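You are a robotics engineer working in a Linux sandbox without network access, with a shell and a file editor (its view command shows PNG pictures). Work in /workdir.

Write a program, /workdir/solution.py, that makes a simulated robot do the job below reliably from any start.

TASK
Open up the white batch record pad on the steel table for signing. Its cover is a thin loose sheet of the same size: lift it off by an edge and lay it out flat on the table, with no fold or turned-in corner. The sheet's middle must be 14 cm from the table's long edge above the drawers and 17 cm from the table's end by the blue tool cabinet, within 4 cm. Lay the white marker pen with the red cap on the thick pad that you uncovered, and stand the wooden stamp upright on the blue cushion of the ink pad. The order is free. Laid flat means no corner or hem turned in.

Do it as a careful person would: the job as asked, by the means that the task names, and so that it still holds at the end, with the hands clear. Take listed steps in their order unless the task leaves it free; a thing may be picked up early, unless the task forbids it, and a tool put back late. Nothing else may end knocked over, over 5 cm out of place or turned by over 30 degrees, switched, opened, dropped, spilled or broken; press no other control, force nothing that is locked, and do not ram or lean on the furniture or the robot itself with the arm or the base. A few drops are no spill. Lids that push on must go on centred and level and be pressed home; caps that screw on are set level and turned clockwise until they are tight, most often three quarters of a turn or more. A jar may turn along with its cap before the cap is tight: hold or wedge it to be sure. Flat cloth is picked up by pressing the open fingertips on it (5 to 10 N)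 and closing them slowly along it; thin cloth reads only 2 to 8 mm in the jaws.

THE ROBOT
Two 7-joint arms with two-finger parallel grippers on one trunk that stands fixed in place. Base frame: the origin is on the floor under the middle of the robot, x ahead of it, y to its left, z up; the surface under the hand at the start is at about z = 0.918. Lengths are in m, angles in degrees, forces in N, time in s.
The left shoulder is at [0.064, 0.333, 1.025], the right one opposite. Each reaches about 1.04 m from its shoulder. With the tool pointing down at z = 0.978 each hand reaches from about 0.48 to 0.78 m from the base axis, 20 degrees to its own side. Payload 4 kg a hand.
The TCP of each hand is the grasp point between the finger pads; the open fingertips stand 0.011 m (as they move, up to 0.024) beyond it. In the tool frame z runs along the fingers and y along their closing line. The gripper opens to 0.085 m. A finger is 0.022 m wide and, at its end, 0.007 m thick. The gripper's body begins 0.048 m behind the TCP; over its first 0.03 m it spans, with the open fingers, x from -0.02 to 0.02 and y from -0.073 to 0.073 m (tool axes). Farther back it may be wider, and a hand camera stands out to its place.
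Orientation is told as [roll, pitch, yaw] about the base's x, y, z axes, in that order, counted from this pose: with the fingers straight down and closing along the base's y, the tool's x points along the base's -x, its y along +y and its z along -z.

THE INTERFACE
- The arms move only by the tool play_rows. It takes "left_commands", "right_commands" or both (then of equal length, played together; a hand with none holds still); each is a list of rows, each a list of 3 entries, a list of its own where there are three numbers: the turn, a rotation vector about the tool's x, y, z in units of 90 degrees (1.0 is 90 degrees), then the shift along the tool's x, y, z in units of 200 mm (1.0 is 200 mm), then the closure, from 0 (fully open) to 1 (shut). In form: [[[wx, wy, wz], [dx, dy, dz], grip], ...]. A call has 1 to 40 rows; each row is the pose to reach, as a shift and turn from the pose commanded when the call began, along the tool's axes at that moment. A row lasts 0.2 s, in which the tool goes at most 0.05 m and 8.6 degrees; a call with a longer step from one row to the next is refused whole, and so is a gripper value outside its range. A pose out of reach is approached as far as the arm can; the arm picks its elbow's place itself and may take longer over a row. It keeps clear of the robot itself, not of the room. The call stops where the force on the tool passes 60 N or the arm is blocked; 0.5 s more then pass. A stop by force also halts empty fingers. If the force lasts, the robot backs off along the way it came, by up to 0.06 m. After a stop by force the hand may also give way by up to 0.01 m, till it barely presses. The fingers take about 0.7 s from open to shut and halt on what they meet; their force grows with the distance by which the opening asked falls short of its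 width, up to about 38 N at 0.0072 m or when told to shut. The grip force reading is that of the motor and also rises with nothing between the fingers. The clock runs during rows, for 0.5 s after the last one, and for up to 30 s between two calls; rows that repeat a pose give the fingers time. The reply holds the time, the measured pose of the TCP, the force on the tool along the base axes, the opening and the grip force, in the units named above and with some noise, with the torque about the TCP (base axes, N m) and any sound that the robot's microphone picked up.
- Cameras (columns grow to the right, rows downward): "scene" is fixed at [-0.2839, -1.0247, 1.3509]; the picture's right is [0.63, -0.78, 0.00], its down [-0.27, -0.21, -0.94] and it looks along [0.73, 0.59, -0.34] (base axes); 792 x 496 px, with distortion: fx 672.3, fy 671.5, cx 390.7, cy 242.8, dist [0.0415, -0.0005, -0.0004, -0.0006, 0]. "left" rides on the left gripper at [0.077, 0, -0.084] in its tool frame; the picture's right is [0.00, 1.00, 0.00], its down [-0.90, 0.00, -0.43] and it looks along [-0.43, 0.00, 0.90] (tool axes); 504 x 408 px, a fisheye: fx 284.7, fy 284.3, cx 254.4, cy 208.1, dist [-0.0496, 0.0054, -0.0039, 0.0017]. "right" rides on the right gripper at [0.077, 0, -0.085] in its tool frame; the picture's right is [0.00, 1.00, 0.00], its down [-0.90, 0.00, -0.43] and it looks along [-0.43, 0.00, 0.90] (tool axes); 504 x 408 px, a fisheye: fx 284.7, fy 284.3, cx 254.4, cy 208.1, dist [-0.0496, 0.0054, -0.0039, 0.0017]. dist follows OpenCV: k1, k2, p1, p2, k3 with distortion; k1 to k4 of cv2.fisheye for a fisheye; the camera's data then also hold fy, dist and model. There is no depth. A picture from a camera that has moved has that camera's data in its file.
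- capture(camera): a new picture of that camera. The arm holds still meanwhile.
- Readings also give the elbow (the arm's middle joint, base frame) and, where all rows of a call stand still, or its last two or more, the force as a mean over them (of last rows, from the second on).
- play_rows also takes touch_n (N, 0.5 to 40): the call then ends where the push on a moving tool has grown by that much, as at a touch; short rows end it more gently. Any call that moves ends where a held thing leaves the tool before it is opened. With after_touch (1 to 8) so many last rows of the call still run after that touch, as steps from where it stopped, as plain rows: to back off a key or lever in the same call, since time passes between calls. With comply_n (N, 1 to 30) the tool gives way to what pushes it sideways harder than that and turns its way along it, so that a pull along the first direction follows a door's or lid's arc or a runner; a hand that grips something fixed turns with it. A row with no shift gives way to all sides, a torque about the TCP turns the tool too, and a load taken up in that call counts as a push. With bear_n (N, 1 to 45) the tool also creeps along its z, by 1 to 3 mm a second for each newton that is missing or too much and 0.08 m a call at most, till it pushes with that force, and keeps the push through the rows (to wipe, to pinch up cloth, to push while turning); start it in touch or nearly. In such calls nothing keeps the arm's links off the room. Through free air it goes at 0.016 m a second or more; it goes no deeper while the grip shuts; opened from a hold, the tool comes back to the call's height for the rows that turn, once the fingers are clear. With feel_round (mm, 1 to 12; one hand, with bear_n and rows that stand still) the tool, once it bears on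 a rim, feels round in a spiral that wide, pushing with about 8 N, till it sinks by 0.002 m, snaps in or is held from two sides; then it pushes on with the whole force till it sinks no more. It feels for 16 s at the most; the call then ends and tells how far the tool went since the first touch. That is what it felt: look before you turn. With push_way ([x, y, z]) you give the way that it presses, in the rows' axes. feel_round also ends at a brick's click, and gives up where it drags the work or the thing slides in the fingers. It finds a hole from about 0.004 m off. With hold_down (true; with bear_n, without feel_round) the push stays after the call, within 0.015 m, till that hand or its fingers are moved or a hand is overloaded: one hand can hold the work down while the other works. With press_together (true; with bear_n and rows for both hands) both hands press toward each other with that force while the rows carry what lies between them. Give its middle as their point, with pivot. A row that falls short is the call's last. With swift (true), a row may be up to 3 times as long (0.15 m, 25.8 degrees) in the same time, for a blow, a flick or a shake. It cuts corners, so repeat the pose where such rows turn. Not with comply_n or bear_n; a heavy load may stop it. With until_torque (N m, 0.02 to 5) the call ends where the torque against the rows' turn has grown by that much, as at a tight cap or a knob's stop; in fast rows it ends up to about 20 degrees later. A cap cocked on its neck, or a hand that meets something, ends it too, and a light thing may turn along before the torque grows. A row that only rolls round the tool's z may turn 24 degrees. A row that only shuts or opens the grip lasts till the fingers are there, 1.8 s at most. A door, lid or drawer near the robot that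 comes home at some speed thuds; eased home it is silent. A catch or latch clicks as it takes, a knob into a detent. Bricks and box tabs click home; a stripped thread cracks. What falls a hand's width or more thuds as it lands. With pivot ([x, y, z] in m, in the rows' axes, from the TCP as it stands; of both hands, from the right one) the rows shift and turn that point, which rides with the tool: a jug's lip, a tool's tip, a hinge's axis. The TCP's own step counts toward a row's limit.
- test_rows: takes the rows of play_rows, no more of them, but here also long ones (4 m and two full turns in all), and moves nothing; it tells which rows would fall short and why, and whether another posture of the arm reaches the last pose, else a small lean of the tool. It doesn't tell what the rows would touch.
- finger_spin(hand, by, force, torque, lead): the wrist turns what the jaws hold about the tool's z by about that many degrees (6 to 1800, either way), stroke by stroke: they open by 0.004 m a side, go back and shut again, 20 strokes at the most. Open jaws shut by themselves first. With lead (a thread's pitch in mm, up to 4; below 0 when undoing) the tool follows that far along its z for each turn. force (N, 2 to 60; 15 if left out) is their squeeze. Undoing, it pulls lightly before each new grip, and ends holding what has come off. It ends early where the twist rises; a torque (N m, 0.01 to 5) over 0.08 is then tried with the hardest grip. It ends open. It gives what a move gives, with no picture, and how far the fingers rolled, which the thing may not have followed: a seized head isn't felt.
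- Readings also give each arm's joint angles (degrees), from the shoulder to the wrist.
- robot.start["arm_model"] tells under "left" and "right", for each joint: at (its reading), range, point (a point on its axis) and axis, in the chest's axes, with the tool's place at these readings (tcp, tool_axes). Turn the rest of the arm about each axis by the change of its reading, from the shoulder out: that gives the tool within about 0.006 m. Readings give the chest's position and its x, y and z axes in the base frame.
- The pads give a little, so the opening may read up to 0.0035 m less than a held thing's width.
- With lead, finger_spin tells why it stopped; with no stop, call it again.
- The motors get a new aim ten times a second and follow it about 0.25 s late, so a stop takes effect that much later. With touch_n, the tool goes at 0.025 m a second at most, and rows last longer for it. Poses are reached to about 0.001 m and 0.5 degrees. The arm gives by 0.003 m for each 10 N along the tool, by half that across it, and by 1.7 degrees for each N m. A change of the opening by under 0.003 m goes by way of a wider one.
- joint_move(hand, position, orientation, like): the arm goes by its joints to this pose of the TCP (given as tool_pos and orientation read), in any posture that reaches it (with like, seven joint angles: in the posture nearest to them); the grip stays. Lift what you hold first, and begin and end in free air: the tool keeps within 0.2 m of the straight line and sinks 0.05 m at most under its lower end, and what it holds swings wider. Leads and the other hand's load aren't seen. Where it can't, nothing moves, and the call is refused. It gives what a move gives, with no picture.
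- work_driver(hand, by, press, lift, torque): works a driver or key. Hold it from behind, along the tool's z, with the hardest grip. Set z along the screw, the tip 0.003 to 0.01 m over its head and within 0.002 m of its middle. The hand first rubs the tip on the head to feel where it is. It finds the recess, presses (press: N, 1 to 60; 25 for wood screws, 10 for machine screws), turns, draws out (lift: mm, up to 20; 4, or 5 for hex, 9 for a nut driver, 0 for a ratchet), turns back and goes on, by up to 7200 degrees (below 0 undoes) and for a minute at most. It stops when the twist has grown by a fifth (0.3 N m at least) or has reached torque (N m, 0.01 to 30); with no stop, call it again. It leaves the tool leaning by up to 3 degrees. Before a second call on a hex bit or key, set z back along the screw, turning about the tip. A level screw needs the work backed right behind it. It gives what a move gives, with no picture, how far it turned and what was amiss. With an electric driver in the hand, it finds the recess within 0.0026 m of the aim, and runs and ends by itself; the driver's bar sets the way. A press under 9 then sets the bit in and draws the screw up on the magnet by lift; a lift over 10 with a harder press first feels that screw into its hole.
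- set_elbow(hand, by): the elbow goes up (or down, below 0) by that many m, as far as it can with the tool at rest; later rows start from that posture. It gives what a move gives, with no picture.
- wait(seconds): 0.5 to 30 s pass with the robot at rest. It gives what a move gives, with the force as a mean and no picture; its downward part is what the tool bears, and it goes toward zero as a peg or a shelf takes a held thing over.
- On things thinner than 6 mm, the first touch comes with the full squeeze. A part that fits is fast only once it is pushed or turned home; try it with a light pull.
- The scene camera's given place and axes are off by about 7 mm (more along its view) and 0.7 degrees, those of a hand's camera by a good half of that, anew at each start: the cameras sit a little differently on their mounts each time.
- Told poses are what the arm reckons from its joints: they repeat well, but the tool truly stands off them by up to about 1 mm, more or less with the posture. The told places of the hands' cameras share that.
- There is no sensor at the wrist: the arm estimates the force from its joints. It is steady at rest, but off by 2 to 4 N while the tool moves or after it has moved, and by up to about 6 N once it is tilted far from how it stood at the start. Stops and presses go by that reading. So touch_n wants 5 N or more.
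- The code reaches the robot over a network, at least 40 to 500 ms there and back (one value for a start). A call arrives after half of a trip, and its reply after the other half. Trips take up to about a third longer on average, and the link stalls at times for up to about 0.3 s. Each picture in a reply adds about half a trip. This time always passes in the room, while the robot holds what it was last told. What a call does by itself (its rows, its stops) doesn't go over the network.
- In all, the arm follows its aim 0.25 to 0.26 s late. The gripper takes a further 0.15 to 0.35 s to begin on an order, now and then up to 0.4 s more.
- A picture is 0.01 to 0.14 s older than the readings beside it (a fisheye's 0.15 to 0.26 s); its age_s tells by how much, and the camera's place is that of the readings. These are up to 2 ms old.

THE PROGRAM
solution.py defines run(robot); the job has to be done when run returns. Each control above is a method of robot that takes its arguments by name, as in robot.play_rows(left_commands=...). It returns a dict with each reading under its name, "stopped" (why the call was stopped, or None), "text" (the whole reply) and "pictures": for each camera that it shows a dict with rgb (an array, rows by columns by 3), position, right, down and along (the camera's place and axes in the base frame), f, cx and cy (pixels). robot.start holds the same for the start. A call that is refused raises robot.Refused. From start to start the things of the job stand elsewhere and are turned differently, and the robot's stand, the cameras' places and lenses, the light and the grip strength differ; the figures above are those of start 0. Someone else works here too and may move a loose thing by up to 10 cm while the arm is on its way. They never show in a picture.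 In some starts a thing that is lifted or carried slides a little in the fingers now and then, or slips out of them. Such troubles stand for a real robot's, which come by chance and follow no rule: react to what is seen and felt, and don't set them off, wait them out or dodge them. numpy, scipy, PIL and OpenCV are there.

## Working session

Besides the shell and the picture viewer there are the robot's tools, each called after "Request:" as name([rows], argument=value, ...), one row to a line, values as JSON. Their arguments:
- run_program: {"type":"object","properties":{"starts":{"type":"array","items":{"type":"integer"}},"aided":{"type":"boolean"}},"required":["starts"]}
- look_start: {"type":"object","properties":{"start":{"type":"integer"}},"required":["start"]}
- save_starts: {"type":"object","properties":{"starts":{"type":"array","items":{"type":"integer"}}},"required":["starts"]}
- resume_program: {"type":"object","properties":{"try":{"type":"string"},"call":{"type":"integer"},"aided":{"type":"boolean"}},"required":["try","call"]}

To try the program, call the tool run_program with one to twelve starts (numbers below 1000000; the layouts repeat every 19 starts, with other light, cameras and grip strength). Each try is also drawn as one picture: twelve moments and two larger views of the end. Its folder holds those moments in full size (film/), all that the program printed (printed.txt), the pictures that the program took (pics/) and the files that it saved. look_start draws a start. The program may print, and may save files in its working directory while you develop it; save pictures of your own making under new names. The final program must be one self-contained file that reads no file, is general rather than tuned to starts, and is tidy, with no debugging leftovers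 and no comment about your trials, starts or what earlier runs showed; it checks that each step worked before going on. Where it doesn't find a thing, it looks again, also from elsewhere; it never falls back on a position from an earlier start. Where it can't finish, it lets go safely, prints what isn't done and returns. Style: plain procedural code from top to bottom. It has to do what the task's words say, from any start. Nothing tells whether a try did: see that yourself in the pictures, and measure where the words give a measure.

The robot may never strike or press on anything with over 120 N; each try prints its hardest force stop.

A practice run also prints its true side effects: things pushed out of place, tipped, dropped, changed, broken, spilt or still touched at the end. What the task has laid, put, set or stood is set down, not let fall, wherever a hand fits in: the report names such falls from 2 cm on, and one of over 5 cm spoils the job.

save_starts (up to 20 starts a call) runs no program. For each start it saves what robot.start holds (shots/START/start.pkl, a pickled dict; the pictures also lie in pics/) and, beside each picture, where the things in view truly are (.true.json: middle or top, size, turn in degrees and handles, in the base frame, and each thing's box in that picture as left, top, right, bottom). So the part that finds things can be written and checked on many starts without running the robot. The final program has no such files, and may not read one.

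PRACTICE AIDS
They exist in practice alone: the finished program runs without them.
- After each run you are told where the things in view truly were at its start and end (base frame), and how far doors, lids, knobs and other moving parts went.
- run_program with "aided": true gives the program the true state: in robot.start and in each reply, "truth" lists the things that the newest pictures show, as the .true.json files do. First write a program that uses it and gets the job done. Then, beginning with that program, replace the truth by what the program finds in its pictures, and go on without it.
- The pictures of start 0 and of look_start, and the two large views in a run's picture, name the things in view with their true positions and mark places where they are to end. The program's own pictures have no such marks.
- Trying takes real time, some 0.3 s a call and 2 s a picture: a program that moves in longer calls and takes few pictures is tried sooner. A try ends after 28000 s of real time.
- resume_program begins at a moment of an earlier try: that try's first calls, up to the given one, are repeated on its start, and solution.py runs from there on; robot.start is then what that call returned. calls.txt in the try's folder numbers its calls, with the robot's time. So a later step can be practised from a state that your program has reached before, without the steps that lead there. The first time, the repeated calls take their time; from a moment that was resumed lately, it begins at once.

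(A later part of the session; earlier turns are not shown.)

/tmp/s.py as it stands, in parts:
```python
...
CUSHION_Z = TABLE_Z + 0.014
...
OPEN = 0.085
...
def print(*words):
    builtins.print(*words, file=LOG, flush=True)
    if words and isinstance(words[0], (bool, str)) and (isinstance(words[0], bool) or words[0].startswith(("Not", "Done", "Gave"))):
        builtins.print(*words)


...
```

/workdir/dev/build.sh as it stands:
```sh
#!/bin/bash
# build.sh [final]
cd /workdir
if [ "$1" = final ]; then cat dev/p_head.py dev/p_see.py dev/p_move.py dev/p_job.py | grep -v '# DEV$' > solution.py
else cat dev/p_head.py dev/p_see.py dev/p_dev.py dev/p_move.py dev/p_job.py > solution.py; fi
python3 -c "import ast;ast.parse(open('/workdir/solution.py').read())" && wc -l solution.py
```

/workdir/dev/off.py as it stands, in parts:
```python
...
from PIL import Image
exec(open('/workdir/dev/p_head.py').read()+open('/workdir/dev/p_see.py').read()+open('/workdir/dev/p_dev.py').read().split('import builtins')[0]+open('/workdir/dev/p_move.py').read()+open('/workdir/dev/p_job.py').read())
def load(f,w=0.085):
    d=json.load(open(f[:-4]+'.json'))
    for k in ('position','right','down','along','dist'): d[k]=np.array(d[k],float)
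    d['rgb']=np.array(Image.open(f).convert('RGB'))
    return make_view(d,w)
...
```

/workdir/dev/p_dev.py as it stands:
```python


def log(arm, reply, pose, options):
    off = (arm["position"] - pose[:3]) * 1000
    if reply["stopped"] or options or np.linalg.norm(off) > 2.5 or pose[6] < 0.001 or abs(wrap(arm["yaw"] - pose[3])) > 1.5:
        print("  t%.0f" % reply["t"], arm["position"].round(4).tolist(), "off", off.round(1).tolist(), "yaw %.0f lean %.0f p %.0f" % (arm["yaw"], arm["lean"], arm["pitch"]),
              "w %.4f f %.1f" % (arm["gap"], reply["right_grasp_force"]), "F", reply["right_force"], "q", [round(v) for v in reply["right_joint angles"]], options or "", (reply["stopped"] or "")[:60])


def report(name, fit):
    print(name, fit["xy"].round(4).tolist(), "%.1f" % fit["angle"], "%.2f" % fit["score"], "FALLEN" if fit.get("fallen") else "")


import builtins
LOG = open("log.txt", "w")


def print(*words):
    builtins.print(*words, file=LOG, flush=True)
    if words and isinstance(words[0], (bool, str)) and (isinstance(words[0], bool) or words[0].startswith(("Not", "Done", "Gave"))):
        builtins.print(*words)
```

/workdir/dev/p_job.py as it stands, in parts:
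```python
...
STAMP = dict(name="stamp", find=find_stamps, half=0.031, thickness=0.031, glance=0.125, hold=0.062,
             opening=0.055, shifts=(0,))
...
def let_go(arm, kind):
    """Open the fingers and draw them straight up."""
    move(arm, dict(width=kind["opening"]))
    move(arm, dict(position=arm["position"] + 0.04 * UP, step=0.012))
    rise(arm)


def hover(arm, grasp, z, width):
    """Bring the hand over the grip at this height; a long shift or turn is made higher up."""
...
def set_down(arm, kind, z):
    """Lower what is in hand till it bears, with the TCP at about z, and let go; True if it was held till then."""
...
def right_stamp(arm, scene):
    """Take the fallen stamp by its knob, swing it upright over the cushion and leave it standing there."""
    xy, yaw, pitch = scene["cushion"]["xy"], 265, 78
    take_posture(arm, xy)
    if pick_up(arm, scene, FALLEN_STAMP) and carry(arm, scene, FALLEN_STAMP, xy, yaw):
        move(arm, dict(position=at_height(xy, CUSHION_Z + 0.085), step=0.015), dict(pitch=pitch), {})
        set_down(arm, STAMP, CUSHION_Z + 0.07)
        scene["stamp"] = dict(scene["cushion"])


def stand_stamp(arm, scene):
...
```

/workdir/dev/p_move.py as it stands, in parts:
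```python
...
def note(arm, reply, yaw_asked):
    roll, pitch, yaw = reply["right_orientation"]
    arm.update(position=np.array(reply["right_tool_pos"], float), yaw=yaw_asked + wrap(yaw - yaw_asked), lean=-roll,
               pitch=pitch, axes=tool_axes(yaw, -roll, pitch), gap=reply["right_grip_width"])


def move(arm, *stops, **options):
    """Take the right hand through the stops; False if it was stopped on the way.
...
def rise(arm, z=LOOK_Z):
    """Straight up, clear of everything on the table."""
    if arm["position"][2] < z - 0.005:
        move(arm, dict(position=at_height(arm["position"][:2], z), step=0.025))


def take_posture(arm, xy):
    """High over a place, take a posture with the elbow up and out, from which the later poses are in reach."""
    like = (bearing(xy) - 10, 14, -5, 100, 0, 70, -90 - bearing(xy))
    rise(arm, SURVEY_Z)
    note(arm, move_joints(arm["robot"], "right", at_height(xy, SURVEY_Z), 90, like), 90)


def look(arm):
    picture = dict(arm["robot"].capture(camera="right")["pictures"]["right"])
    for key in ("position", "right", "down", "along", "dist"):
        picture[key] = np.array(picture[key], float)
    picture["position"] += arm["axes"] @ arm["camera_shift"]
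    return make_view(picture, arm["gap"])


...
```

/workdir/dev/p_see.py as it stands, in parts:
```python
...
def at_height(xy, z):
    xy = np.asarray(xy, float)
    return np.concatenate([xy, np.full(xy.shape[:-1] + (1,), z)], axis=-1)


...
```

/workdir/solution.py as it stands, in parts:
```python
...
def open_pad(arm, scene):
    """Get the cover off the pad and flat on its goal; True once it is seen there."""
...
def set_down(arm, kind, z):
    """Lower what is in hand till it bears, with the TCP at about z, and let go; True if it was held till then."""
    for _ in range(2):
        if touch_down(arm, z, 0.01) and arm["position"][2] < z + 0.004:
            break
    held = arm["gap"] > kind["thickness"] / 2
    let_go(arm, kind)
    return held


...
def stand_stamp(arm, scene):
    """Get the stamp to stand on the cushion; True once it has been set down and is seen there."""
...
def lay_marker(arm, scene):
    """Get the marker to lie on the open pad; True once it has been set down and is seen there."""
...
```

```bash
cd /workdir; grep -h "after slide" runs/053*/log.txt | awk '{printf "%s ", $NF}'; echo; for s in 218; do echo == $s; sed -n '/^cover/,$p' runs/053_start$s/log.txt | cut -c1-120 | sed 's/ q \[.*//; s/ F \[.*//' | grep -v "^grasp\|^carry\|^pad\|^cushion"; done
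```

```text
0.89 0.89 0.89 0.90 0.90 0.90 0.90 0.90 0.89 0.89 0.90 0.90 
== 218
cover [0.4207, -0.5774] -90.6 0.90 
overhang None
  t67 [0.4213, -0.5775, 0.9581] off [0.6, -0.1, -0.6] yaw 90 lean 0 p -0 w 0.0000 f 30.3
  t70 [0.4213, -0.5778, 0.9499] off [0.0, -0.3, 9.2] yaw 90 lean 0 p -0 w 0.0000 f 29.8
  t72 [0.4208, -0.5776, 0.9556] off [-0.5, 0.2, -0.3] yaw 90 lean 0 p -0 w 0.0000 f 30.4
  t74 [0.4215, -0.5781, 0.9499] off [0.7, -0.5, 9.2] yaw 90 lean 0 p -0 w 0.0000 f 30.5
  t77 [0.4059, -0.6068, 0.9498] off [-0.4, 0.5, -0.1] yaw 90 lean 0 p -0 w 0.0000 f 30.7
after slide [-1.  -0.5] [0.4053, -0.6078] -89.7 0.89 
cover [0.4047, -0.6082] -90.2 0.89 
overhang 0.0148999136850554
  t95 [0.3342, -0.6083, 0.9433] off [-0.1, -0.4, 6.7] yaw 90 lean 43 p 0 w 0.0120 f 0.0
  t97 [0.3442, -0.608, 0.9434] off [-1.0, 0.3, 0.1] yaw 90 lean 43 p 0 w 0.0120 f 0.0
  t99 [0.3441, -0.6078, 0.9431] off [0.8, 0.2, -0.6] yaw 90 lean 54 p 0 w 0.0120 f 0.0
  t100 [0.3441, -0.6077, 0.9431] off [0.0, 0.1, 0.0] yaw 90 lean 54 p 0 w 0.0011 f 38.1
  t102 [0.3473, -0.6076, 0.9732] off [0.2, 0.1, 0.1] yaw 90 lean 54 p 0 w 0.0011 f 37.7
  t108 [0.387, -0.7973, 1.0457] off [-0.9, -0.7, -0.9] yaw 90 lean 55 p -0 w 0.0011 f 37.8
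  t112 [0.3542, -0.7963, 0.952] off [1.3, 0.1, 0.4] yaw 90 lean 55 p -0 w 0.0011 f 37.9
cover [0.4231, -0.7951] -90.3 0.89 
stamp [0.6517, -0.3489] 45.6 0.96 
stamp [0.652, -0.3495] 45.7 0.96 
  t136 [0.6515, -0.3501, 0.9799] off [-0.5, -0.6, -0.1] yaw 226 lean -0 p 0 w 0.0552 f 0.2
  t138 [0.652, -0.3498, 0.9808] off [0.5, 0.3, 0.9] yaw 226 lean -0 p 0 w 0.0311 f 37.5
  t139 [0.6522, -0.3496, 1.01] off [0.2, 0.2, -0.8] yaw 226 lean -0 p 0 w 0.0311 f 1.2
  t141 [0.6094, -0.3074, 1.0088] off [175.8, -174.2, -2.0] yaw 237 lean 0 p 0 w 0.0000 f 30.6
  t142 [0.6093, -0.3084, 1.0876] off [-0.1, -1.0, -0.4] yaw 237 lean 0 p 0 w 0.0000 f 30.6
stamp [0.6154, -0.3081] -30.9 0.97 FALLEN
stamp [0.6155, -0.3074] -31.7 0.99 FALLEN
stamp [0.6147, -0.3079] -31.9 0.99 FALLEN
  t176 [0.615, -0.3078, 0.9449] off [0.3, 0.1, -0.1] yaw 328 lean -0 p 0 w 0.0484 f 0.1
  t177 [0.6152, -0.3078, 0.9457] off [0.2, 0.0, 0.8] yaw 328 lean -0 p -0 w 0.0311 f 38.1
  t179 [0.6151, -0.3081, 0.9757] off [-0.1, -0.3, 0.0] yaw 328 lean -0 p -0 w 0.0311 f 38.0
  t183 [0.4326, -0.1332, 0.9746] off [-1.0, 0.2, -1.1] yaw 265 lean -0 p -0 w 0.0311 f 37.3
  t187 [0.4341, -0.1332, 1.0171] off [0.5, -0.1, 0.1] yaw 264 lean 1 p 78 w 0.0311 f 37.6
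  t191 [0.4346, -0.1333, 0.998] off [0.5, -0.1, 6.0] yaw 265 lean -0 p 78 w 0.0311 f 37.3
stamp [0.4334, -0.1233] -7.9 0.96 
stamp [0.4336, -0.1234] 172.1 0.95 
stamp [0.4329, -0.1238] -6.8 0.98 
  t213 [0.4327, -0.1239, 0.9936] off [-0.2, -0.1, -0.4] yaw 173 lean -0 p -0 w 0.0549 f 0.0
  t215 [0.4327, -0.1239, 0.9938] off [0.0, 0.0, 0.2] yaw 173 lean -0 p -0 w 0.0311 f 37.6
  t216 [0.4323, -0.1241, 1.0236] off [-0.4, -0.2, -0.2] yaw 173 lean -0 p -0 w 0.0311 f 38.0
  t219 [0.4346, -0.1344, 1.0244] off [0.9, -0.1, 0.6] yaw 102 lean -0 p -0 w 0.0311 f 37.4
  t224 [0.4345, -0.1344, 0.9939] off [-0.1, 0.0, 9.9] yaw 102 lean -0 p -0 w 0.0311 f 37.7
stamp [0.434, -0.1323] 100.3 0.98 
marker [0.3656, -0.3484] 88.5 0.93 
marker [0.3655, -0.3483] 88.5 0.90 
  t244 [0.3664, -0.3481, 0.9438] off [0.9, 0.2, -0.2] yaw 88 lean -0 p 0 w 0.0339 f 0.0
  t245 [0.3664, -0.348, 0.9439] off [0.0, 0.1, 0.1] yaw 88 lean -0 p 0 w 0.0165 f 37.9
  t247 [0.3658, -0.3478, 0.9742] off [-0.6, 0.2, 0.3] yaw 88 lean -0 p 0 w 0.0165 f 37.2
  t251 [0.4222, -0.5791, 0.9738] off [1.1, 0.3, -0.1] yaw 90 lean 0 p 0 w 0.0165 f 37.8
  t255 [0.4221, -0.5797, 0.9512] off [-0.1, -0.6, 10.2] yaw 90 lean 0 p 0 w 0.0165 f 37.6
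marker [0.4228, -0.5805] 90.4 0.93 
  t262 [0.4217, -0.5938, 1.0886] off [-1.4, 201.3, 0.6] yaw 90 lean 0 p 0 w 0.0848 f 0.1
  t264 [0.4207, -0.5947, 1.0886] off [-2.4, 200.4, -79.4] yaw 90 lean 0 p 0 w 0.0848 f 0.0
  t265 [0.4219, -0.5946, 1.0892] off [-1.2, 200.5, -78.8] yaw 91 lean 0 p 0 w 0.0848 f 0.1
  t267 [0.4228, -0.5957, 1.0903] off [-0.3, 199.4, -77.7] yaw 92 lean 0 p 0 w 0.0848 f 0.0
  t272 [0.3785, -0.0496, 1.1658] off [-1.5, 0.4, -2.2] yaw 90 lean 0 p 0 w 0.0848 f 0.2
  t290 [0.388, -0.5821, 1.1694] off [8.0, 7.9, 1.4] yaw 90 lean 0 p 0 w 0.0848 f 0.1
  t292 [0.3929, -0.5816, 1.1705] off [-157.1, 8.4, 2.5] yaw 90 lean 0 p 0 w 0.0848 f 0.0
  t293 [0.3929, -0.5826, 1.1707] off [12.9, 187.4, 2.7] yaw 90 lean 0 p 1 w 0.0848 f 0.1
  t295 [0.3963, -0.5836, 1.1714] off [-153.7, 186.4, 3.4] yaw 90 lean 0 p 1 w 0.0848 f 0.1
  t300 [0.3771, -0.0497, 1.168] off [-2.9, 0.3, -0.0] yaw 200 lean -0 p 0 w 0.0848 f 0.1
  t318 [0.3873, -0.5816, 1.1693] off [7.3, 8.4, 1.3] yaw 200 lean -0 p 0 w 0.0848 f 0.0
cover [0.424, -0.7951] -89.4 0.83 
  t320 [0.3883, -0.5823, 1.1695] off [-35.7, 212.8, 81.5] yaw 200 lean -0 p -0 w 0.0848 f 0.0
cover [0.4245, -0.7957] -89.4 0.84 
stamp [0.4342, -0.1321] 100.6 0.97 
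marker [0.4231, -0.5799] 90.4 0.93 
Done: the cover lies flat in its place
Done: the stamp stands on the cushion
Done: the marker lies on the open pad
```

View /workdir/runs/053_start218/film.png

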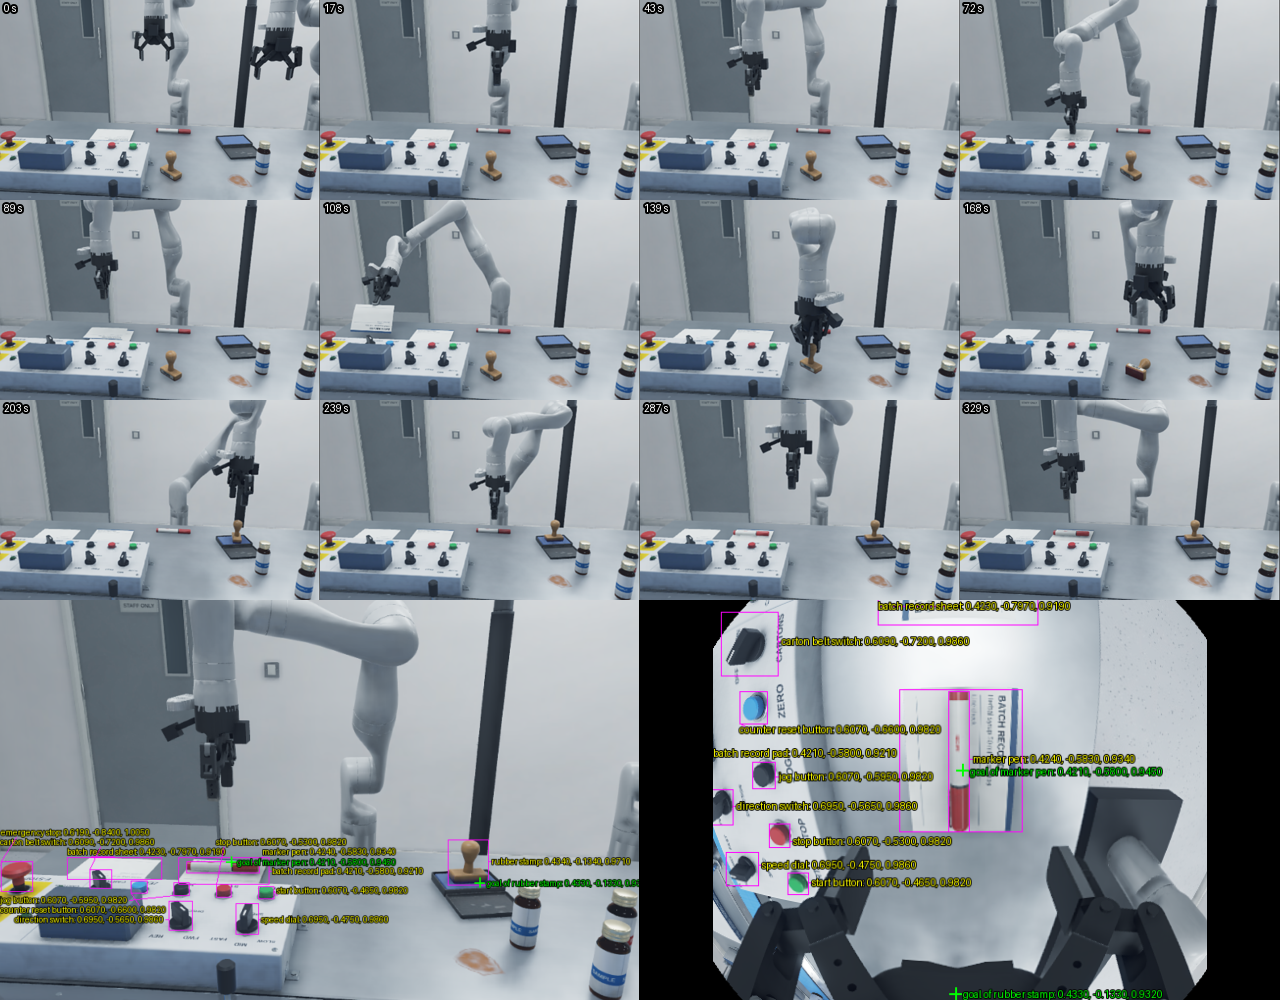

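```bash
cd /workdir; grep "^  t" runs/053_start218/log.txt | sed -n '17,60p' | sed 's/ off.*yaw/ yaw/; s/ w .* q / q /' | cut -c1-170; echo; grep -c "off \[[^]]*[0-9][0-9][0-9]\.[0-9]" runs/05[23]*/log.txt runs/03[378]*/log.txt | grep -v ":0"; python3 - <<'EOF'
import pickle,glob
d=pickle.load(open(glob.glob('/workdir/shots/*/start.pkl')[0],'rb'))
m=d['arm_model']['right']
print([j['range'] for j in (m['joints'] if 'joints' in m else m)])
EOF
```

```text
  t142 [0.6093, -0.3084, 1.0876] yaw 237 lean 0 p 0 q [-8, 36, -25, 51, 14, 96, 46]  
  t176 [0.615, -0.3078, 0.9449] yaw 328 lean -0 p 0 q [-8, 39, -19, 71, 12, 72, 137] {'touch_n': 6} 
  t177 [0.6152, -0.3078, 0.9457] yaw 328 lean -0 p -0 q [-8, 39, -19, 71, 12, 72, 137]  
  t179 [0.6151, -0.3081, 0.9757] yaw 328 lean -0 p -0 q [-8, 38, -19, 67, 12, 76, 138]  
  t183 [0.4326, -0.1332, 0.9746] yaw 265 lean -0 p -0 q [20, 20, -10, 97, 4, 64, 54]  
  t187 [0.4341, -0.1332, 1.0171] yaw 264 lean 1 p 78 q [-29, 36, -17, 122, -72, 74, 154]  
  t191 [0.4346, -0.1333, 0.998] yaw 265 lean -0 p 78 q [-29, 39, -16, 122, -72, 73, 158] {'touch_n': 5} stopped in row 16 (right hand): the force on the tool change
  t213 [0.4327, -0.1239, 0.9936] yaw 173 lean -0 p -0 q [-109, -35, -106, 92, -34, 79, 0] {'touch_n': 6} 
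  t215 [0.4327, -0.1239, 0.9938] yaw 173 lean -0 p -0 q [-109, -35, -106, 92, -34, 79, 0]  
  t216 [0.4323, -0.1241, 1.0236] yaw 173 lean -0 p -0 q [-108, -34, -104, 88, -32, 84, -2]  
  t219 [0.4346, -0.1344, 1.0244] yaw 102 lean -0 p -0 q [-107, -44, -87, 89, -44, 93, -60]  
  t224 [0.4345, -0.1344, 0.9939] yaw 102 lean -0 p -0 q [-107, -46, -88, 92, -46, 90, -58] {'touch_n': 5} stopped in row 22 (right hand): the force on the tool change
  t244 [0.3664, -0.3481, 0.9438] yaw 88 lean -0 p 0 q [-123, -37, -84, 118, -39, 72, -36] {'touch_n': 6} 
  t245 [0.3664, -0.348, 0.9439] yaw 88 lean -0 p 0 q [-123, -37, -84, 118, -39, 72, -36]  
  t247 [0.3658, -0.3478, 0.9742] yaw 88 lean -0 p 0 q [-121, -36, -80, 114, -36, 76, -39]  
  t251 [0.4222, -0.5791, 0.9738] yaw 90 lean 0 p 0 q [-173, -40, -103, 92, -40, 80, -15]  
  t255 [0.4221, -0.5797, 0.9512] yaw 90 lean 0 p 0 q [-173, -42, -104, 95, -42, 77, -14] {'touch_n': 5} stopped in row 18 (right hand): the force on the tool change
  t262 [0.4217, -0.5938, 1.0886] yaw 90 lean 0 p 0 q [-175, -40, -91, 75, -41, 101, -15]  
  t264 [0.4207, -0.5947, 1.0886] yaw 90 lean 0 p 0 q [-176, -42, -88, 75, -43, 102, -13]  
  t265 [0.4219, -0.5946, 1.0892] yaw 91 lean 0 p 0 q [-175, -40, -90, 75, -42, 101, -14]  
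  t267 [0.4228, -0.5957, 1.0903] yaw 92 lean 0 p 0 q [-176, -40, -92, 74, -41, 100, -14]  
  t272 [0.3785, -0.0496, 1.1658] yaw 90 lean 0 p 0 q [-99, -35, -89, 65, -38, 111, -96]  
  t290 [0.388, -0.5821, 1.1694] yaw 90 lean 0 p 0 q [-175, -35, -85, 66, -38, 111, -15]  
  t292 [0.3929, -0.5816, 1.1705] yaw 90 lean 0 p 0 q [-176, -35, -86, 66, -38, 112, -16]  
  t293 [0.3929, -0.5826, 1.1707] yaw 90 lean 0 p 1 q [-175, -35, -86, 66, -38, 111, -16]  
  t295 [0.3963, -0.5836, 1.1714] yaw 90 lean 0 p 1 q [-175, -37, -82, 65, -41, 113, -14]  
  t300 [0.3771, -0.0497, 1.168] yaw 200 lean -0 p 0 q [-99, -32, -95, 64, -34, 109, 11]  
  t318 [0.3873, -0.5816, 1.1693] yaw 200 lean -0 p 0 q [-176, -35, -86, 66, -38, 112, 94]  
  t320 [0.3883, -0.5823, 1.1695] yaw 200 lean -0 p -0 q [-175, -35, -86, 66, -38, 111, 94]  

runs/053_start218/log.txt:9
runs/033_start101/log.txt:1Traceback (most recent call last):
  File "<stdin>", line 4, in <module>
TypeError: string indices must be integers, not 'str'
```

```bash
cd /workdir; grep "off \[[^]]*[0-9][0-9][0-9]\.[0-9]" runs/033_start101/log.txt | cut -c1-260; grep -c "q \[-\?[0-9]*, -[0-9]" runs/05[23]*/log.txt runs/03[78]*/log.txt runs/032*/log.txt | grep -v ":0"; python3 - <<'EOF'
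p='/workdir/dev/p_job.py'
s=open(p).read()
old='''        set_down(arm, STAMP, CUSHION_Z + 0.07)
        scene["stamp"] = dict(scene["cushion"])
'''
new='''        set_down(arm, STAMP, CUSHION_Z + 0.07)
        scene["stamp"] = dict(scene["cushion"])
        take_posture(arm, xy)
'''
assert old in s
open(p,'w').write(s.replace(old,new))
p='/workdir/dev/p_move.py'
s=open(p).read()
old='''    rise(arm)
    move(arm, dict(position=at_height(xy, z), yaw=yaw, lean=0, pitch=0, width=OPEN), {})
    return look(arm)
'''
new='''    stop = dict(position=at_height(xy, z), yaw=yaw, lean=0, pitch=0, width=OPEN)
    rise(arm)
    move(arm, stop, {})
    if np.linalg.norm(arm["position"] - stop["position"]) > 0.03:  # a joint has come to its limit
        print("fell short")  # DEV
        take_posture(arm, xy)
        move(arm, stop, {})
    return look(arm)
'''
assert old in s
open(p,'w').write(s.replace(old,new))
EOF
dev/build.sh; grep -n "" runs/053_start218/calls.txt | sed -n '100,125p'
```

```text
  t199 [0.4214, -0.5802, 0.9759] off [0.0, 0.2, -112.1] yaw 89 lean 0 p -0 w 0.0000 f 22.8 F [0.0, -1.3, 0.8]  stopped in row 1 (right hand): the held thing left the tool;
runs/052_start210/log.txt:1
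runs/052_start211/log.txt:3
runs/053_start216/log.txt:4
runs/053_start218/log.txt:22
runs/053_start219/log.txt:1
runs/053_start227/log.txt:5
runs/037_start113/log.txt:5
runs/037_start115/log.txt:1
runs/037_start116/log.txt:2
runs/038_start105/log.txt:1
runs/038_start113/log.txt:8
921 solution.py
100:100 186.9 s play_rows
101:101 190.7 s play_rows
102:102 192.1 s play_rows
103:103 193.5 s play_rows
104:104 194.5 s play_rows
105:105 203.2 s play_rows
106:106 203.3 s capture
107:107 204.7 s play_rows
108:108 204.8 s capture
109:109 207.8 s play_rows
110:110 208.8 s play_rows
111:111 208.9 s capture
112:112 210.1 s play_rows
113:113 213.1 s play_rows
114:114 214.7 s play_rows
115:115 216.1 s play_rows
116:116 218.9 s play_rows
117:117 219.0 s capture
118:118 224.1 s play_rows
119:119 225.5 s play_rows
120:120 226.9 s play_rows
121:121 228.1 s play_rows
122:122 229.6 s play_rows
123:123 229.6 s capture
124:124 233.5 s play_rows
125:125 233.6 s capture
```

```bash
cd /workdir; for f in runs/052_start21[01] runs/053_start21[69] runs/053_start227 runs/038_start113 runs/037_start113; do echo $f; grep "q \[-\?[0-9]*, -[0-9]" $f/log.txt | sed 's/ off.*yaw/ yaw/; s/ w .* q / q /' | cut -c1-95 | head -8; done; grep -n "" runs/033_start101/log.txt | tail -22 | cut -c1-150
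```

```text
runs/052_start210
  t157 [0.3378, -0.3327, 1.0107] yaw 103 lean -0 p 0 q [4, -2, 5, 115, 0, 66, -77]  
runs/052_start211
  t124 [0.3141, -0.383, 1.087] yaw 92 lean -0 p 0 q [-11, -7, 1, 105, 0, 82, -76]  
  t144 [0.3173, -0.3827, 1.0095] yaw 271 lean -0 p 0 q [-26, -3, -13, 117, -1, 66, 104]  
  t148 [0.3179, -0.3826, 0.9937] yaw 271 lean -0 p 0 q [-26, -2, -13, 119, -1, 63, 104] {'touch
runs/053_start216
  t138 [0.2785, -0.216, 1.0909] yaw 165 lean 0 p -0 q [-8, -10, -28, 106, -5, 83, -34]  
  t153 [0.2786, -0.215, 1.0101] yaw 164 lean 0 p -0 q [-9, -6, -32, 118, -4, 67, -37]  
  t157 [0.2793, -0.215, 0.9941] yaw 164 lean 0 p -0 q [-8, -5, -32, 120, -3, 63, -38] {'touch_n
  t221 [0.2801, -0.2141, 1.0857] yaw 164 lean -0 p 0 q [-16, -10, -36, 106, -5, 82, -34]  
runs/053_start219
  t164 [0.3157, -0.3471, 0.9736] yaw 86 lean -0 p 0 q [24, -3, 27, 124, 2, 59, -92]  
runs/053_start227
  t160 [0.3208, -0.2683, 1.0098] yaw 158 lean 0 p 0 q [-7, -3, -19, 116, -1, 66, -34]  
  t164 [0.321, -0.2683, 0.9938] yaw 158 lean 0 p 0 q [-7, -2, -19, 118, 0, 63, -35] {'touch_n':
  t188 [0.2811, -0.4089, 0.9447] yaw 232 lean -0 p -0 q [-22, -2, -2, 129, 0, 53, 72] {'touch_n
  t190 [0.281, -0.4089, 0.9446] yaw 232 lean -0 p -0 q [-22, -2, -2, 129, 0, 53, 72]  
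  t191 [0.281, -0.4088, 0.9749] yaw 232 lean -0 p -0 q [-22, -5, -2, 125, 0, 60, 72]  
runs/038_start113
  t207 [0.3209, -0.2657, 0.9943] yaw 177 lean 0 p 0 q [-93, -32, -70, 117, -31, 76, 30] {'touch
  t209 [0.3209, -0.2657, 0.9946] yaw 177 lean -0 p 0 q [-93, -32, -70, 117, -31, 76, 31]  
  t210 [0.321, -0.2661, 1.0243] yaw 177 lean 0 p 0 q [-91, -31, -67, 113, -29, 82, 29]  
  t212 [0.3223, -0.2696, 1.0249] yaw 158 lean 0 p 0 q [-95, -36, -64, 113, -32, 86, 17]  
  t217 [0.3224, -0.2698, 0.9945] yaw 158 lean 0 p 0 q [-97, -37, -68, 117, -34, 81, 18] {'touch
  t238 [0.2811, -0.4094, 0.9435] yaw 232 lean -1 p 0 q [-92, -3, -68, 129, -3, 52, 79] {'touch_
  t240 [0.2811, -0.4092, 0.9434] yaw 232 lean -1 p 0 q [-92, -3, -68, 129, -3, 52, 79]  
  t242 [0.2822, -0.4096, 0.9737] yaw 232 lean -0 p 0 q [-92, -9, -62, 124, -9, 60, 87]  
runs/037_start113
  t151 [0.3223, -0.2701, 1.0084] yaw 158 lean 0 p -0 q [-5, -2, -17, 116, -1, 66, -33]  
  t155 [0.3226, -0.27, 0.9942] yaw 158 lean 0 p 0 q [-5, -1, -17, 118, 0, 63, -34] {'touch_n': 
  t176 [0.274, -0.4168, 0.9441] yaw 232 lean -0 p 0 q [-20, -3, 2, 130, 0, 52, 75] {'touch_n': 
  t178 [0.274, -0.4168, 0.9442] yaw 232 lean -0 p 0 q [-20, -3, 2, 130, 0, 52, 75]  
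  t179 [0.2738, -0.4166, 0.9739] yaw 232 lean -0 p 0 q [-20, -6, 2, 126, 0, 59, 75]  
55:marker [0.422, -0.5823] 89.2 0.94 
56:marker [0.4221, -0.5825] 89.0 0.91 
57:grasp {'position': array([ 0.42211773, -0.58249709,  0.951     ]), 'yaw': np.float64(89.03560748298912), 'score': np.float64(-0.0003219625850543650
58:  t211 [0.4224, -0.5817, 0.951] off [0.3, 0.8, -0.0] yaw 89 lean -0 p 0 w 0.0336 f 0.1 F [0.3, -1.5, -1.1] {'touch_n': 6} 
59:  t213 [0.4225, -0.5817, 0.951] off [0.1, 0.0, 0.0] yaw 89 lean -0 p 0 w 0.0168 f 28.4 F [-0.2, -0.9, -0.5]  
60:carry [[0.422, -0.582, 0.981, 89.1], [0.422, -0.581, 0.981, 89.319], [0.422, -0.58, 0.981, 89.538]] -9.0
61:  t215 [0.4226, -0.5816, 0.9811] off [0.1, 0.1, 0.1] yaw 89 lean -0 p 0 w 0.0168 f 28.6 F [0.7, -0.5, -0.2]  
62:  t216 [0.4213, -0.5809, 0.9812] off [-0.2, -1.2, 0.2] yaw 90 lean -0 p 0 w 0.0168 f 29.3 F [0.3, -0.9, -1.2]  
63:pad [0.421, -0.5808] 89.9 0.88 
64:  t222 [0.4215, -0.5797, 0.9513] off [0.2, 1.2, 10.3] yaw 90 lean -0 p 0 w 0.0164 f 28.5 F [-0.2, 1.1, 1.8] {'touch_n': 5} stopped in row 22 (right
65:pad [0.4215, -0.5808] 89.6 0.87 
66:marker [0.4226, -0.5806] 89.1 0.94 
67:cover [0.4248, -0.7986] -91.1 0.90 
68:  t238 [0.3598, -0.0419, 1.0892] off [2.7, 0.8, 1.2] yaw 205 lean -0 p 0 w 0.0852 f 0.1 F [-0.1, -0.3, -0.5]  
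69:cushion [0.3571, -0.0431] 25.0 0.94 
70:stamp [0.3562, -0.0444] 24.9 0.96 
71:  t243 [0.422, -0.5824, 1.0858] off [0.5, -1.6, -2.2] yaw 90 lean -0 p -0 w 0.0852 f 0.0 F [-0.8, 0.2, 0.9]  
72:pad [0.4215, -0.5805] 89.6 0.87 
73:marker [0.4225, -0.5804] 89.2 0.94 
74:Done: the cover lies flat in its place
75:Done: the stamp stands on the cushion
76:Done: the marker lies on the open pad
```

```bash
cd /workdir; python3 - <<'EOF'
p='/workdir/dev/p_move.py'
s=open(p).read()
old='''    if arm["position"][2] < z - 0.005:
        move(arm, dict(position=at_height(arm["position"][:2], z), step=0.025))
'''
new='''    for _ in range(2):
        if arm["position"][2] < z - 0.005:
            move(arm, dict(position=at_height(arm["position"][:2], z), step=0.025))
'''
assert old in s
open(p,'w').write(s.replace(old,new))
EOF
dev/build.sh; grep -n "" runs/053_start218/calls.txt | sed -n '74,86p'; sed -n 1,8p runs/053_start218/log.txt | cut -c1-200
cat > dev/e29.py <<'EOF'

def run(robot):
    arm = dict(robot=robot, width=0, camera_shift=np.zeros(3))
    note(arm, robot.start, 237)
    P = lambda x, y, a: dict(xy=np.array([x, y]), angle=a)
    scene = dict(cover=P(0.423, -0.797, -90), lifted=True, pad=P(0.421, -0.58, 90), goal=P(0.42, -0.8, 0), cushion=P(0.433, -0.134, -78),
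                 stamp=P(0.61, -0.308, 46), marker=P(0.366, -0.351, 89), obstacles=np.array([[0.61, -0.09, 1.01]]))
    print(stand_stamp(arm, scene))
    print(lay_marker(arm, scene))
    print(open_pad(arm, scene))
EOF
cat dev/e29.py >> solution.py
```

```text
922 solution.py
74:74 131.5 s capture
75:75 132.8 s play_rows
76:76 135.8 s play_rows
77:77 137.6 s play_rows
78:78 138.9 s play_rows
79:79 140.6 s play_rows
80:80 142.0 s play_rows
81:81 146.6 s play_rows
82:82 146.7 s capture
83:83 150.9 s play_rows
84:84 151.9 s play_rows
85:85 152.0 s capture
86:86 156.9 s play_rows
pad [0.4211, -0.5772] -90.6 0.87 
calib [ 0.4196 -0.5787  0.0024  0.0019 -0.0062] [-0.3  0.4  0.3 -0.4 -0.3  0.1  0.3 -0.1]
goal {'xy': array([ 0.42037323, -0.79472675]), 'angle': np.float64(-90.5)}
goal {'xy': array([ 0.42322489, -0.7986665 ]), 'angle': np.float64(-88.5)}
ink pad [0.4324, -0.1331] 102.1 0.92 
stamp [0.6527, -0.3491] 45.9 0.97 
marker [0.366, -0.3498] 88.4 0.94 
cover [0.4207, -0.5774] -90.6 0.90 
```

Request:
resume_program(try="053_start218", call=80)

```text
start 218: the program ran to its end; ended at 270 s after 66 calls; force stops 0; side effects: none; picture: runs/054_start218/film.png
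truly, at the start (base frame, m): batch record sheet middle [0.42, -0.58, 0.925], its own corners [[0.368, -0.506, 0.925], [0.368, -0.654, 0.925], [0.473, -0.654, 0.925], [0.473, -0.506, 0.925]], 100% lying open; steel table top [0.52, -0.07, 0.918], turned 0.0 degrees; marker pen middle [0.366, -0.351, 0.927], turned 89.0 degrees; batch record pad middle [0.42, -0.58, 0.921], turned 90.0 degrees; rubber stamp middle [0.651, -0.35, 0.957], turned 46.0 degrees; ink pad top [0.433, -0.134, 0.932], turned -78.0 degrees; gold cap middle [0.61, -0.09, 1.007], turned -103.0 degrees; gold cap middle [0.621, 0.03, 1.007], turned -75.0 degrees; ink pad middle [0.468, -0.126, 0.926], turned -78.0 degrees; sample bottle middle [0.61, -0.09, 0.964], turned -103.0 degrees; reject bottle middle [0.621, 0.03, 0.964], turned -75.0 degrees; gold cap middle [0.709, -0.021, 1.007], turned -75.0 degrees; gold cap middle [0.63, 0.159, 1.007], turned -99.0 degrees; sample bottle middle [0.709, -0.021, 0.964], turned -75.0 degrees; white bottle middle [0.63, 0.159, 0.964], turned -99.0 degrees; gold cap middle [0.721, 0.109, 1.007], turned -108.0 degrees
truly, at the end (base frame, m): batch record sheet middle [0.423, -0.797, 0.919], its own corners [[0.371, -0.723, 0.918], [0.371, -0.871, 0.918], [0.476, -0.871, 0.918], [0.476, -0.723, 0.918]], 100% lying open; steel table top [0.52, -0.07, 0.918], turned 0.0 degrees; marker pen middle [0.425, -0.581, 0.934], turned 91.0 degrees; batch record pad middle [0.421, -0.58, 0.921], turned 90.0 degrees; rubber stamp middle [0.435, -0.132, 0.971], turned -80.0 degrees; ink pad top [0.433, -0.134, 0.932], turned -78.0 degrees; emergency stop middle [0.619, -0.84, 1.005], slid to 0.0 (shut 0.0, open 0.008); carton belt switch middle [0.609, -0.72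, 0.986], turned to 0.0 degrees (shut 0.0, open 90.0); counter reset button middle [0.607, -0.66, 0.982], slid to -0.0 (shut 0.0, open 0.004); jog button middle [0.607, -0.595, 0.982], slid to -0.0 (shut 0.0, open 0.004); main switch middle [0.695, -0.84, 0.985], turned to 90.0 degrees (shut 0.0, open 90.0); gold cap middle [0.612, 0.271, 1.007], turned -114.0 degrees; stop button middle [0.607, -0.53, 0.982], slid to -0.0 (shut 0.0, open 0.004); gold cap middle [0.596, 0.421, 1.011], turned -89.0 degrees; direction switch middle [0.695, -0.565, 0.986], turned to 0.0 degrees (shut 0.0, open 90.0); white bottle middle [0.612, 0.271, 0.964], turned -114.0 degrees
truly, parts that move: start button slides from 0 (shut) to 4 (open) mm: -0 at the start, -0 to -0 on the way, -0 at the end; stop button slides from 0 (shut) to 4 (open) mm: -0 at the start, -0 to -0 on the way, -0 at the end; jog button slides from 0 (shut) to 4 (open) mm: -0 at the start, -0 to -0 on the way, -0 at the end; speed dial turns from 0 (shut) to 90 (open) degrees: 45 at the start, 45 to 45 on the way, 45 at the end; direction switch turns from 0 (shut) to 90 (open) degrees: 0 at the start, 0 to 0 on the way, 0 at the end; counter reset button slides from 0 (shut) to 4 (open) mm: -0 at the start, -0 to -0 on the way, -0 at the end; carton belt switch turns from 0 (shut) to 90 (open) degrees: 0 at the start, 0 to 0 on the way, 0 at the end; emergency stop slides from 0 (shut) to 8 (open) mm: 0 at the start, 0 to 0 on the way, 0 at the end
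True
True
True
```

```bash
cd /workdir; cat runs/054_start218/log.txt | sed 's/ off.*yaw/ yaw/; s/ w .* q / q /' | cut -c1-110 | grep -v "^grasp\|^carry"
```

```text
cushion [0.4355, -0.1323] -77.7 0.98 
stamp [0.6142, -0.3073] -32.0 0.95 FALLEN
cushion [0.4352, -0.1321] -77.6 0.98 
stamp [0.6146, -0.3096] -31.6 0.98 FALLEN
stamp [0.6143, -0.3095] -31.4 0.98 FALLEN
  t175 [0.6144, -0.3098, 0.9453] yaw 329 lean 1 p 0 q [-8, 40, -19, 70, 13, 72, 138] {'touch_n': 6} 
  t177 [0.6143, -0.3098, 0.9454] yaw 329 lean 1 p 0 q [-8, 40, -19, 70, 13, 72, 138]  
  t178 [0.6148, -0.3093, 0.9747] yaw 329 lean 0 p 0 q [-8, 38, -19, 67, 12, 77, 138]  
  t183 [0.4352, -0.1313, 0.9755] yaw 265 lean 0 p 0 q [20, 20, -10, 96, 4, 65, 54]  
  t186 [0.4355, -0.1327, 1.0166] yaw 264 lean 1 p 78 q [-29, 37, -18, 121, -71, 74, 154]  
  t190 [0.435, -0.1326, 0.9975] yaw 264 lean 1 p 78 q [-29, 40, -17, 122, -71, 73, 157] {'touch_n': 5} stopped
cushion [0.4348, -0.1323] -77.6 0.99 
stamp [0.4403, -0.1216] 172.2 0.90 
stamp [0.4405, -0.1218] 172.7 0.91 
stamp [0.4383, -0.1214] 173.9 0.96 
  t219 [0.4378, -0.1216, 0.9936] yaw 174 lean 0 p 0 q [32, 19, 5, 93, -2, 68, -33] {'touch_n': 6} 
  t221 [0.4383, -0.1214, 0.994] yaw 174 lean 0 p 0 q [32, 19, 5, 93, -2, 68, -33]  
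  t222 [0.4379, -0.1214, 1.0239] yaw 174 lean 0 p 0 q [32, 18, 5, 89, -2, 73, -33]  
  t225 [0.4353, -0.1323, 1.0238] yaw 103 lean 0 p 0 q [41, 17, 18, 91, -5, 73, -100]  
cushion [0.4353, -0.1326] -77.7 0.99 
  t230 [0.4351, -0.1327, 0.994] yaw 103 lean 0 p 0 q [42, 19, 20, 95, -6, 68, -99] {'touch_n': 5} stopped in r
cushion [0.4355, -0.1324] -77.9 0.98 
stamp [0.4377, -0.1299] 100.1 0.95 
True
pad [0.4241, -0.5785] 90.5 0.91 
marker [0.3675, -0.3479] 88.4 0.95 
marker [0.3677, -0.3479] 88.5 0.95 
  t250 [0.3677, -0.3478, 0.9439] yaw 88 lean -0 p 0 q [20, 8, 27, 120, -4, 54, -82] {'touch_n': 6} 
  t251 [0.3677, -0.3479, 0.9439] yaw 88 lean -0 p 0 q [20, 8, 27, 120, -4, 54, -82]  
  t253 [0.3677, -0.3484, 0.9735] yaw 88 lean -0 p 0 q [21, 5, 27, 116, -3, 59, -84]  
  t257 [0.4237, -0.578, 0.9748] yaw 90 lean -0 p 0 q [-9, 24, 36, 94, -15, 67, -41]  
pad [0.4246, -0.577] 90.9 0.86 
  t261 [0.4236, -0.5781, 0.9508] yaw 90 lean -0 p 0 q [-10, 25, 36, 97, -16, 63, -39] {'touch_n': 5} stopped i
pad [0.424, -0.5782] 90.5 0.86 
marker [0.4263, -0.5782] 90.5 0.95 
True
cover [0.4241, -0.7956] -90.2 0.88 
True
```

```bash
cd /workdir; dev/build.sh final; cp solution.py dev/final_055.py; grep -n "print\|DEV\|open(\|report\|log(" solution.py | grep -v "find_prints\|prints\b"; awk 'length>120' solution.py | wc -l; python3 -m pyflakes solution.py 2>&1 | head; python3 - <<'EOF'
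import ast,re
s=open('/workdir/solution.py').read()
t=ast.parse(s)
names=[n.name for n in t.body if isinstance(n,ast.FunctionDef)]+[x.id for n in t.body if isinstance(n,ast.Assign) for tt in n.targets for x in ast.walk(tt) if isinstance(x,ast.Name)]
print([n for n in names if len(re.findall(r'\b'+n+r'\b',s))<2])
EOF
grep -n "#" solution.py | cut -c1-150
```

```text
885 solution.py
90:    shade = np.log(even[..., 0] + 20)
94:    view["grey"] = np.log(even.mean(axis=2) + 20)
867:        print(f"Gave up a step: {trouble}")
885:        print(f"{'Done' if done else 'Not done'}: {words}")
0
python3.13: No module named pyflakes
[]
18:OVERHANG, ASIDE = 0.014, 0.03  # how far the cover is eased toward the robot and to its right
22:# How the stamp can rest: its spin about its own axis, the tilt of that axis and the height of its knob.
26:# Flat patterns in mm, along and across the thing: half the window, then boxes with their strength.
32:# What the open fingers hide of a hand picture: one half of it, in focal lengths from its centre.
40:# ---------------------------------------------------------------- pictures
272:    if fallen:  # the side of the block, which then faces up, bears a label
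366:# ---------------------------------------------------------------- the arm
460:    if np.linalg.norm(arm["position"] - stop["position"]) > 0.03:  # a joint has come to its limit
482:# ---------------------------------------------------------------- getting to know the table
540:# ---------------------------------------------------------------- the cover
575:    # A first touch settles the sheet, so that the fingertips then bear on it alone.
580:    # A cover that clings to a fingertip goes aside with it as the hand opens.
600:    # The lower fingertip comes down on the table before the edge and slides under it; the hand then leans further.
616:    # The cover hangs clear of the pad on its way; its far edge lands first and the hand backs off as it sinks.
655:# ---------------------------------------------------------------- the stamp and the marker
657:# How a thing is taken: its half length and thickness, the TCP's height over its foot for the last
658:# look and for the grip, the opening on the way in, and the shifts along it that the grip may have.
698:    if kind is FALLEN_STAMP:  # its sole must point away from the camera
852:# ---------------------------------------------------------------- the job
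877:    # The second round finds each thing in its place, or puts it right.
```

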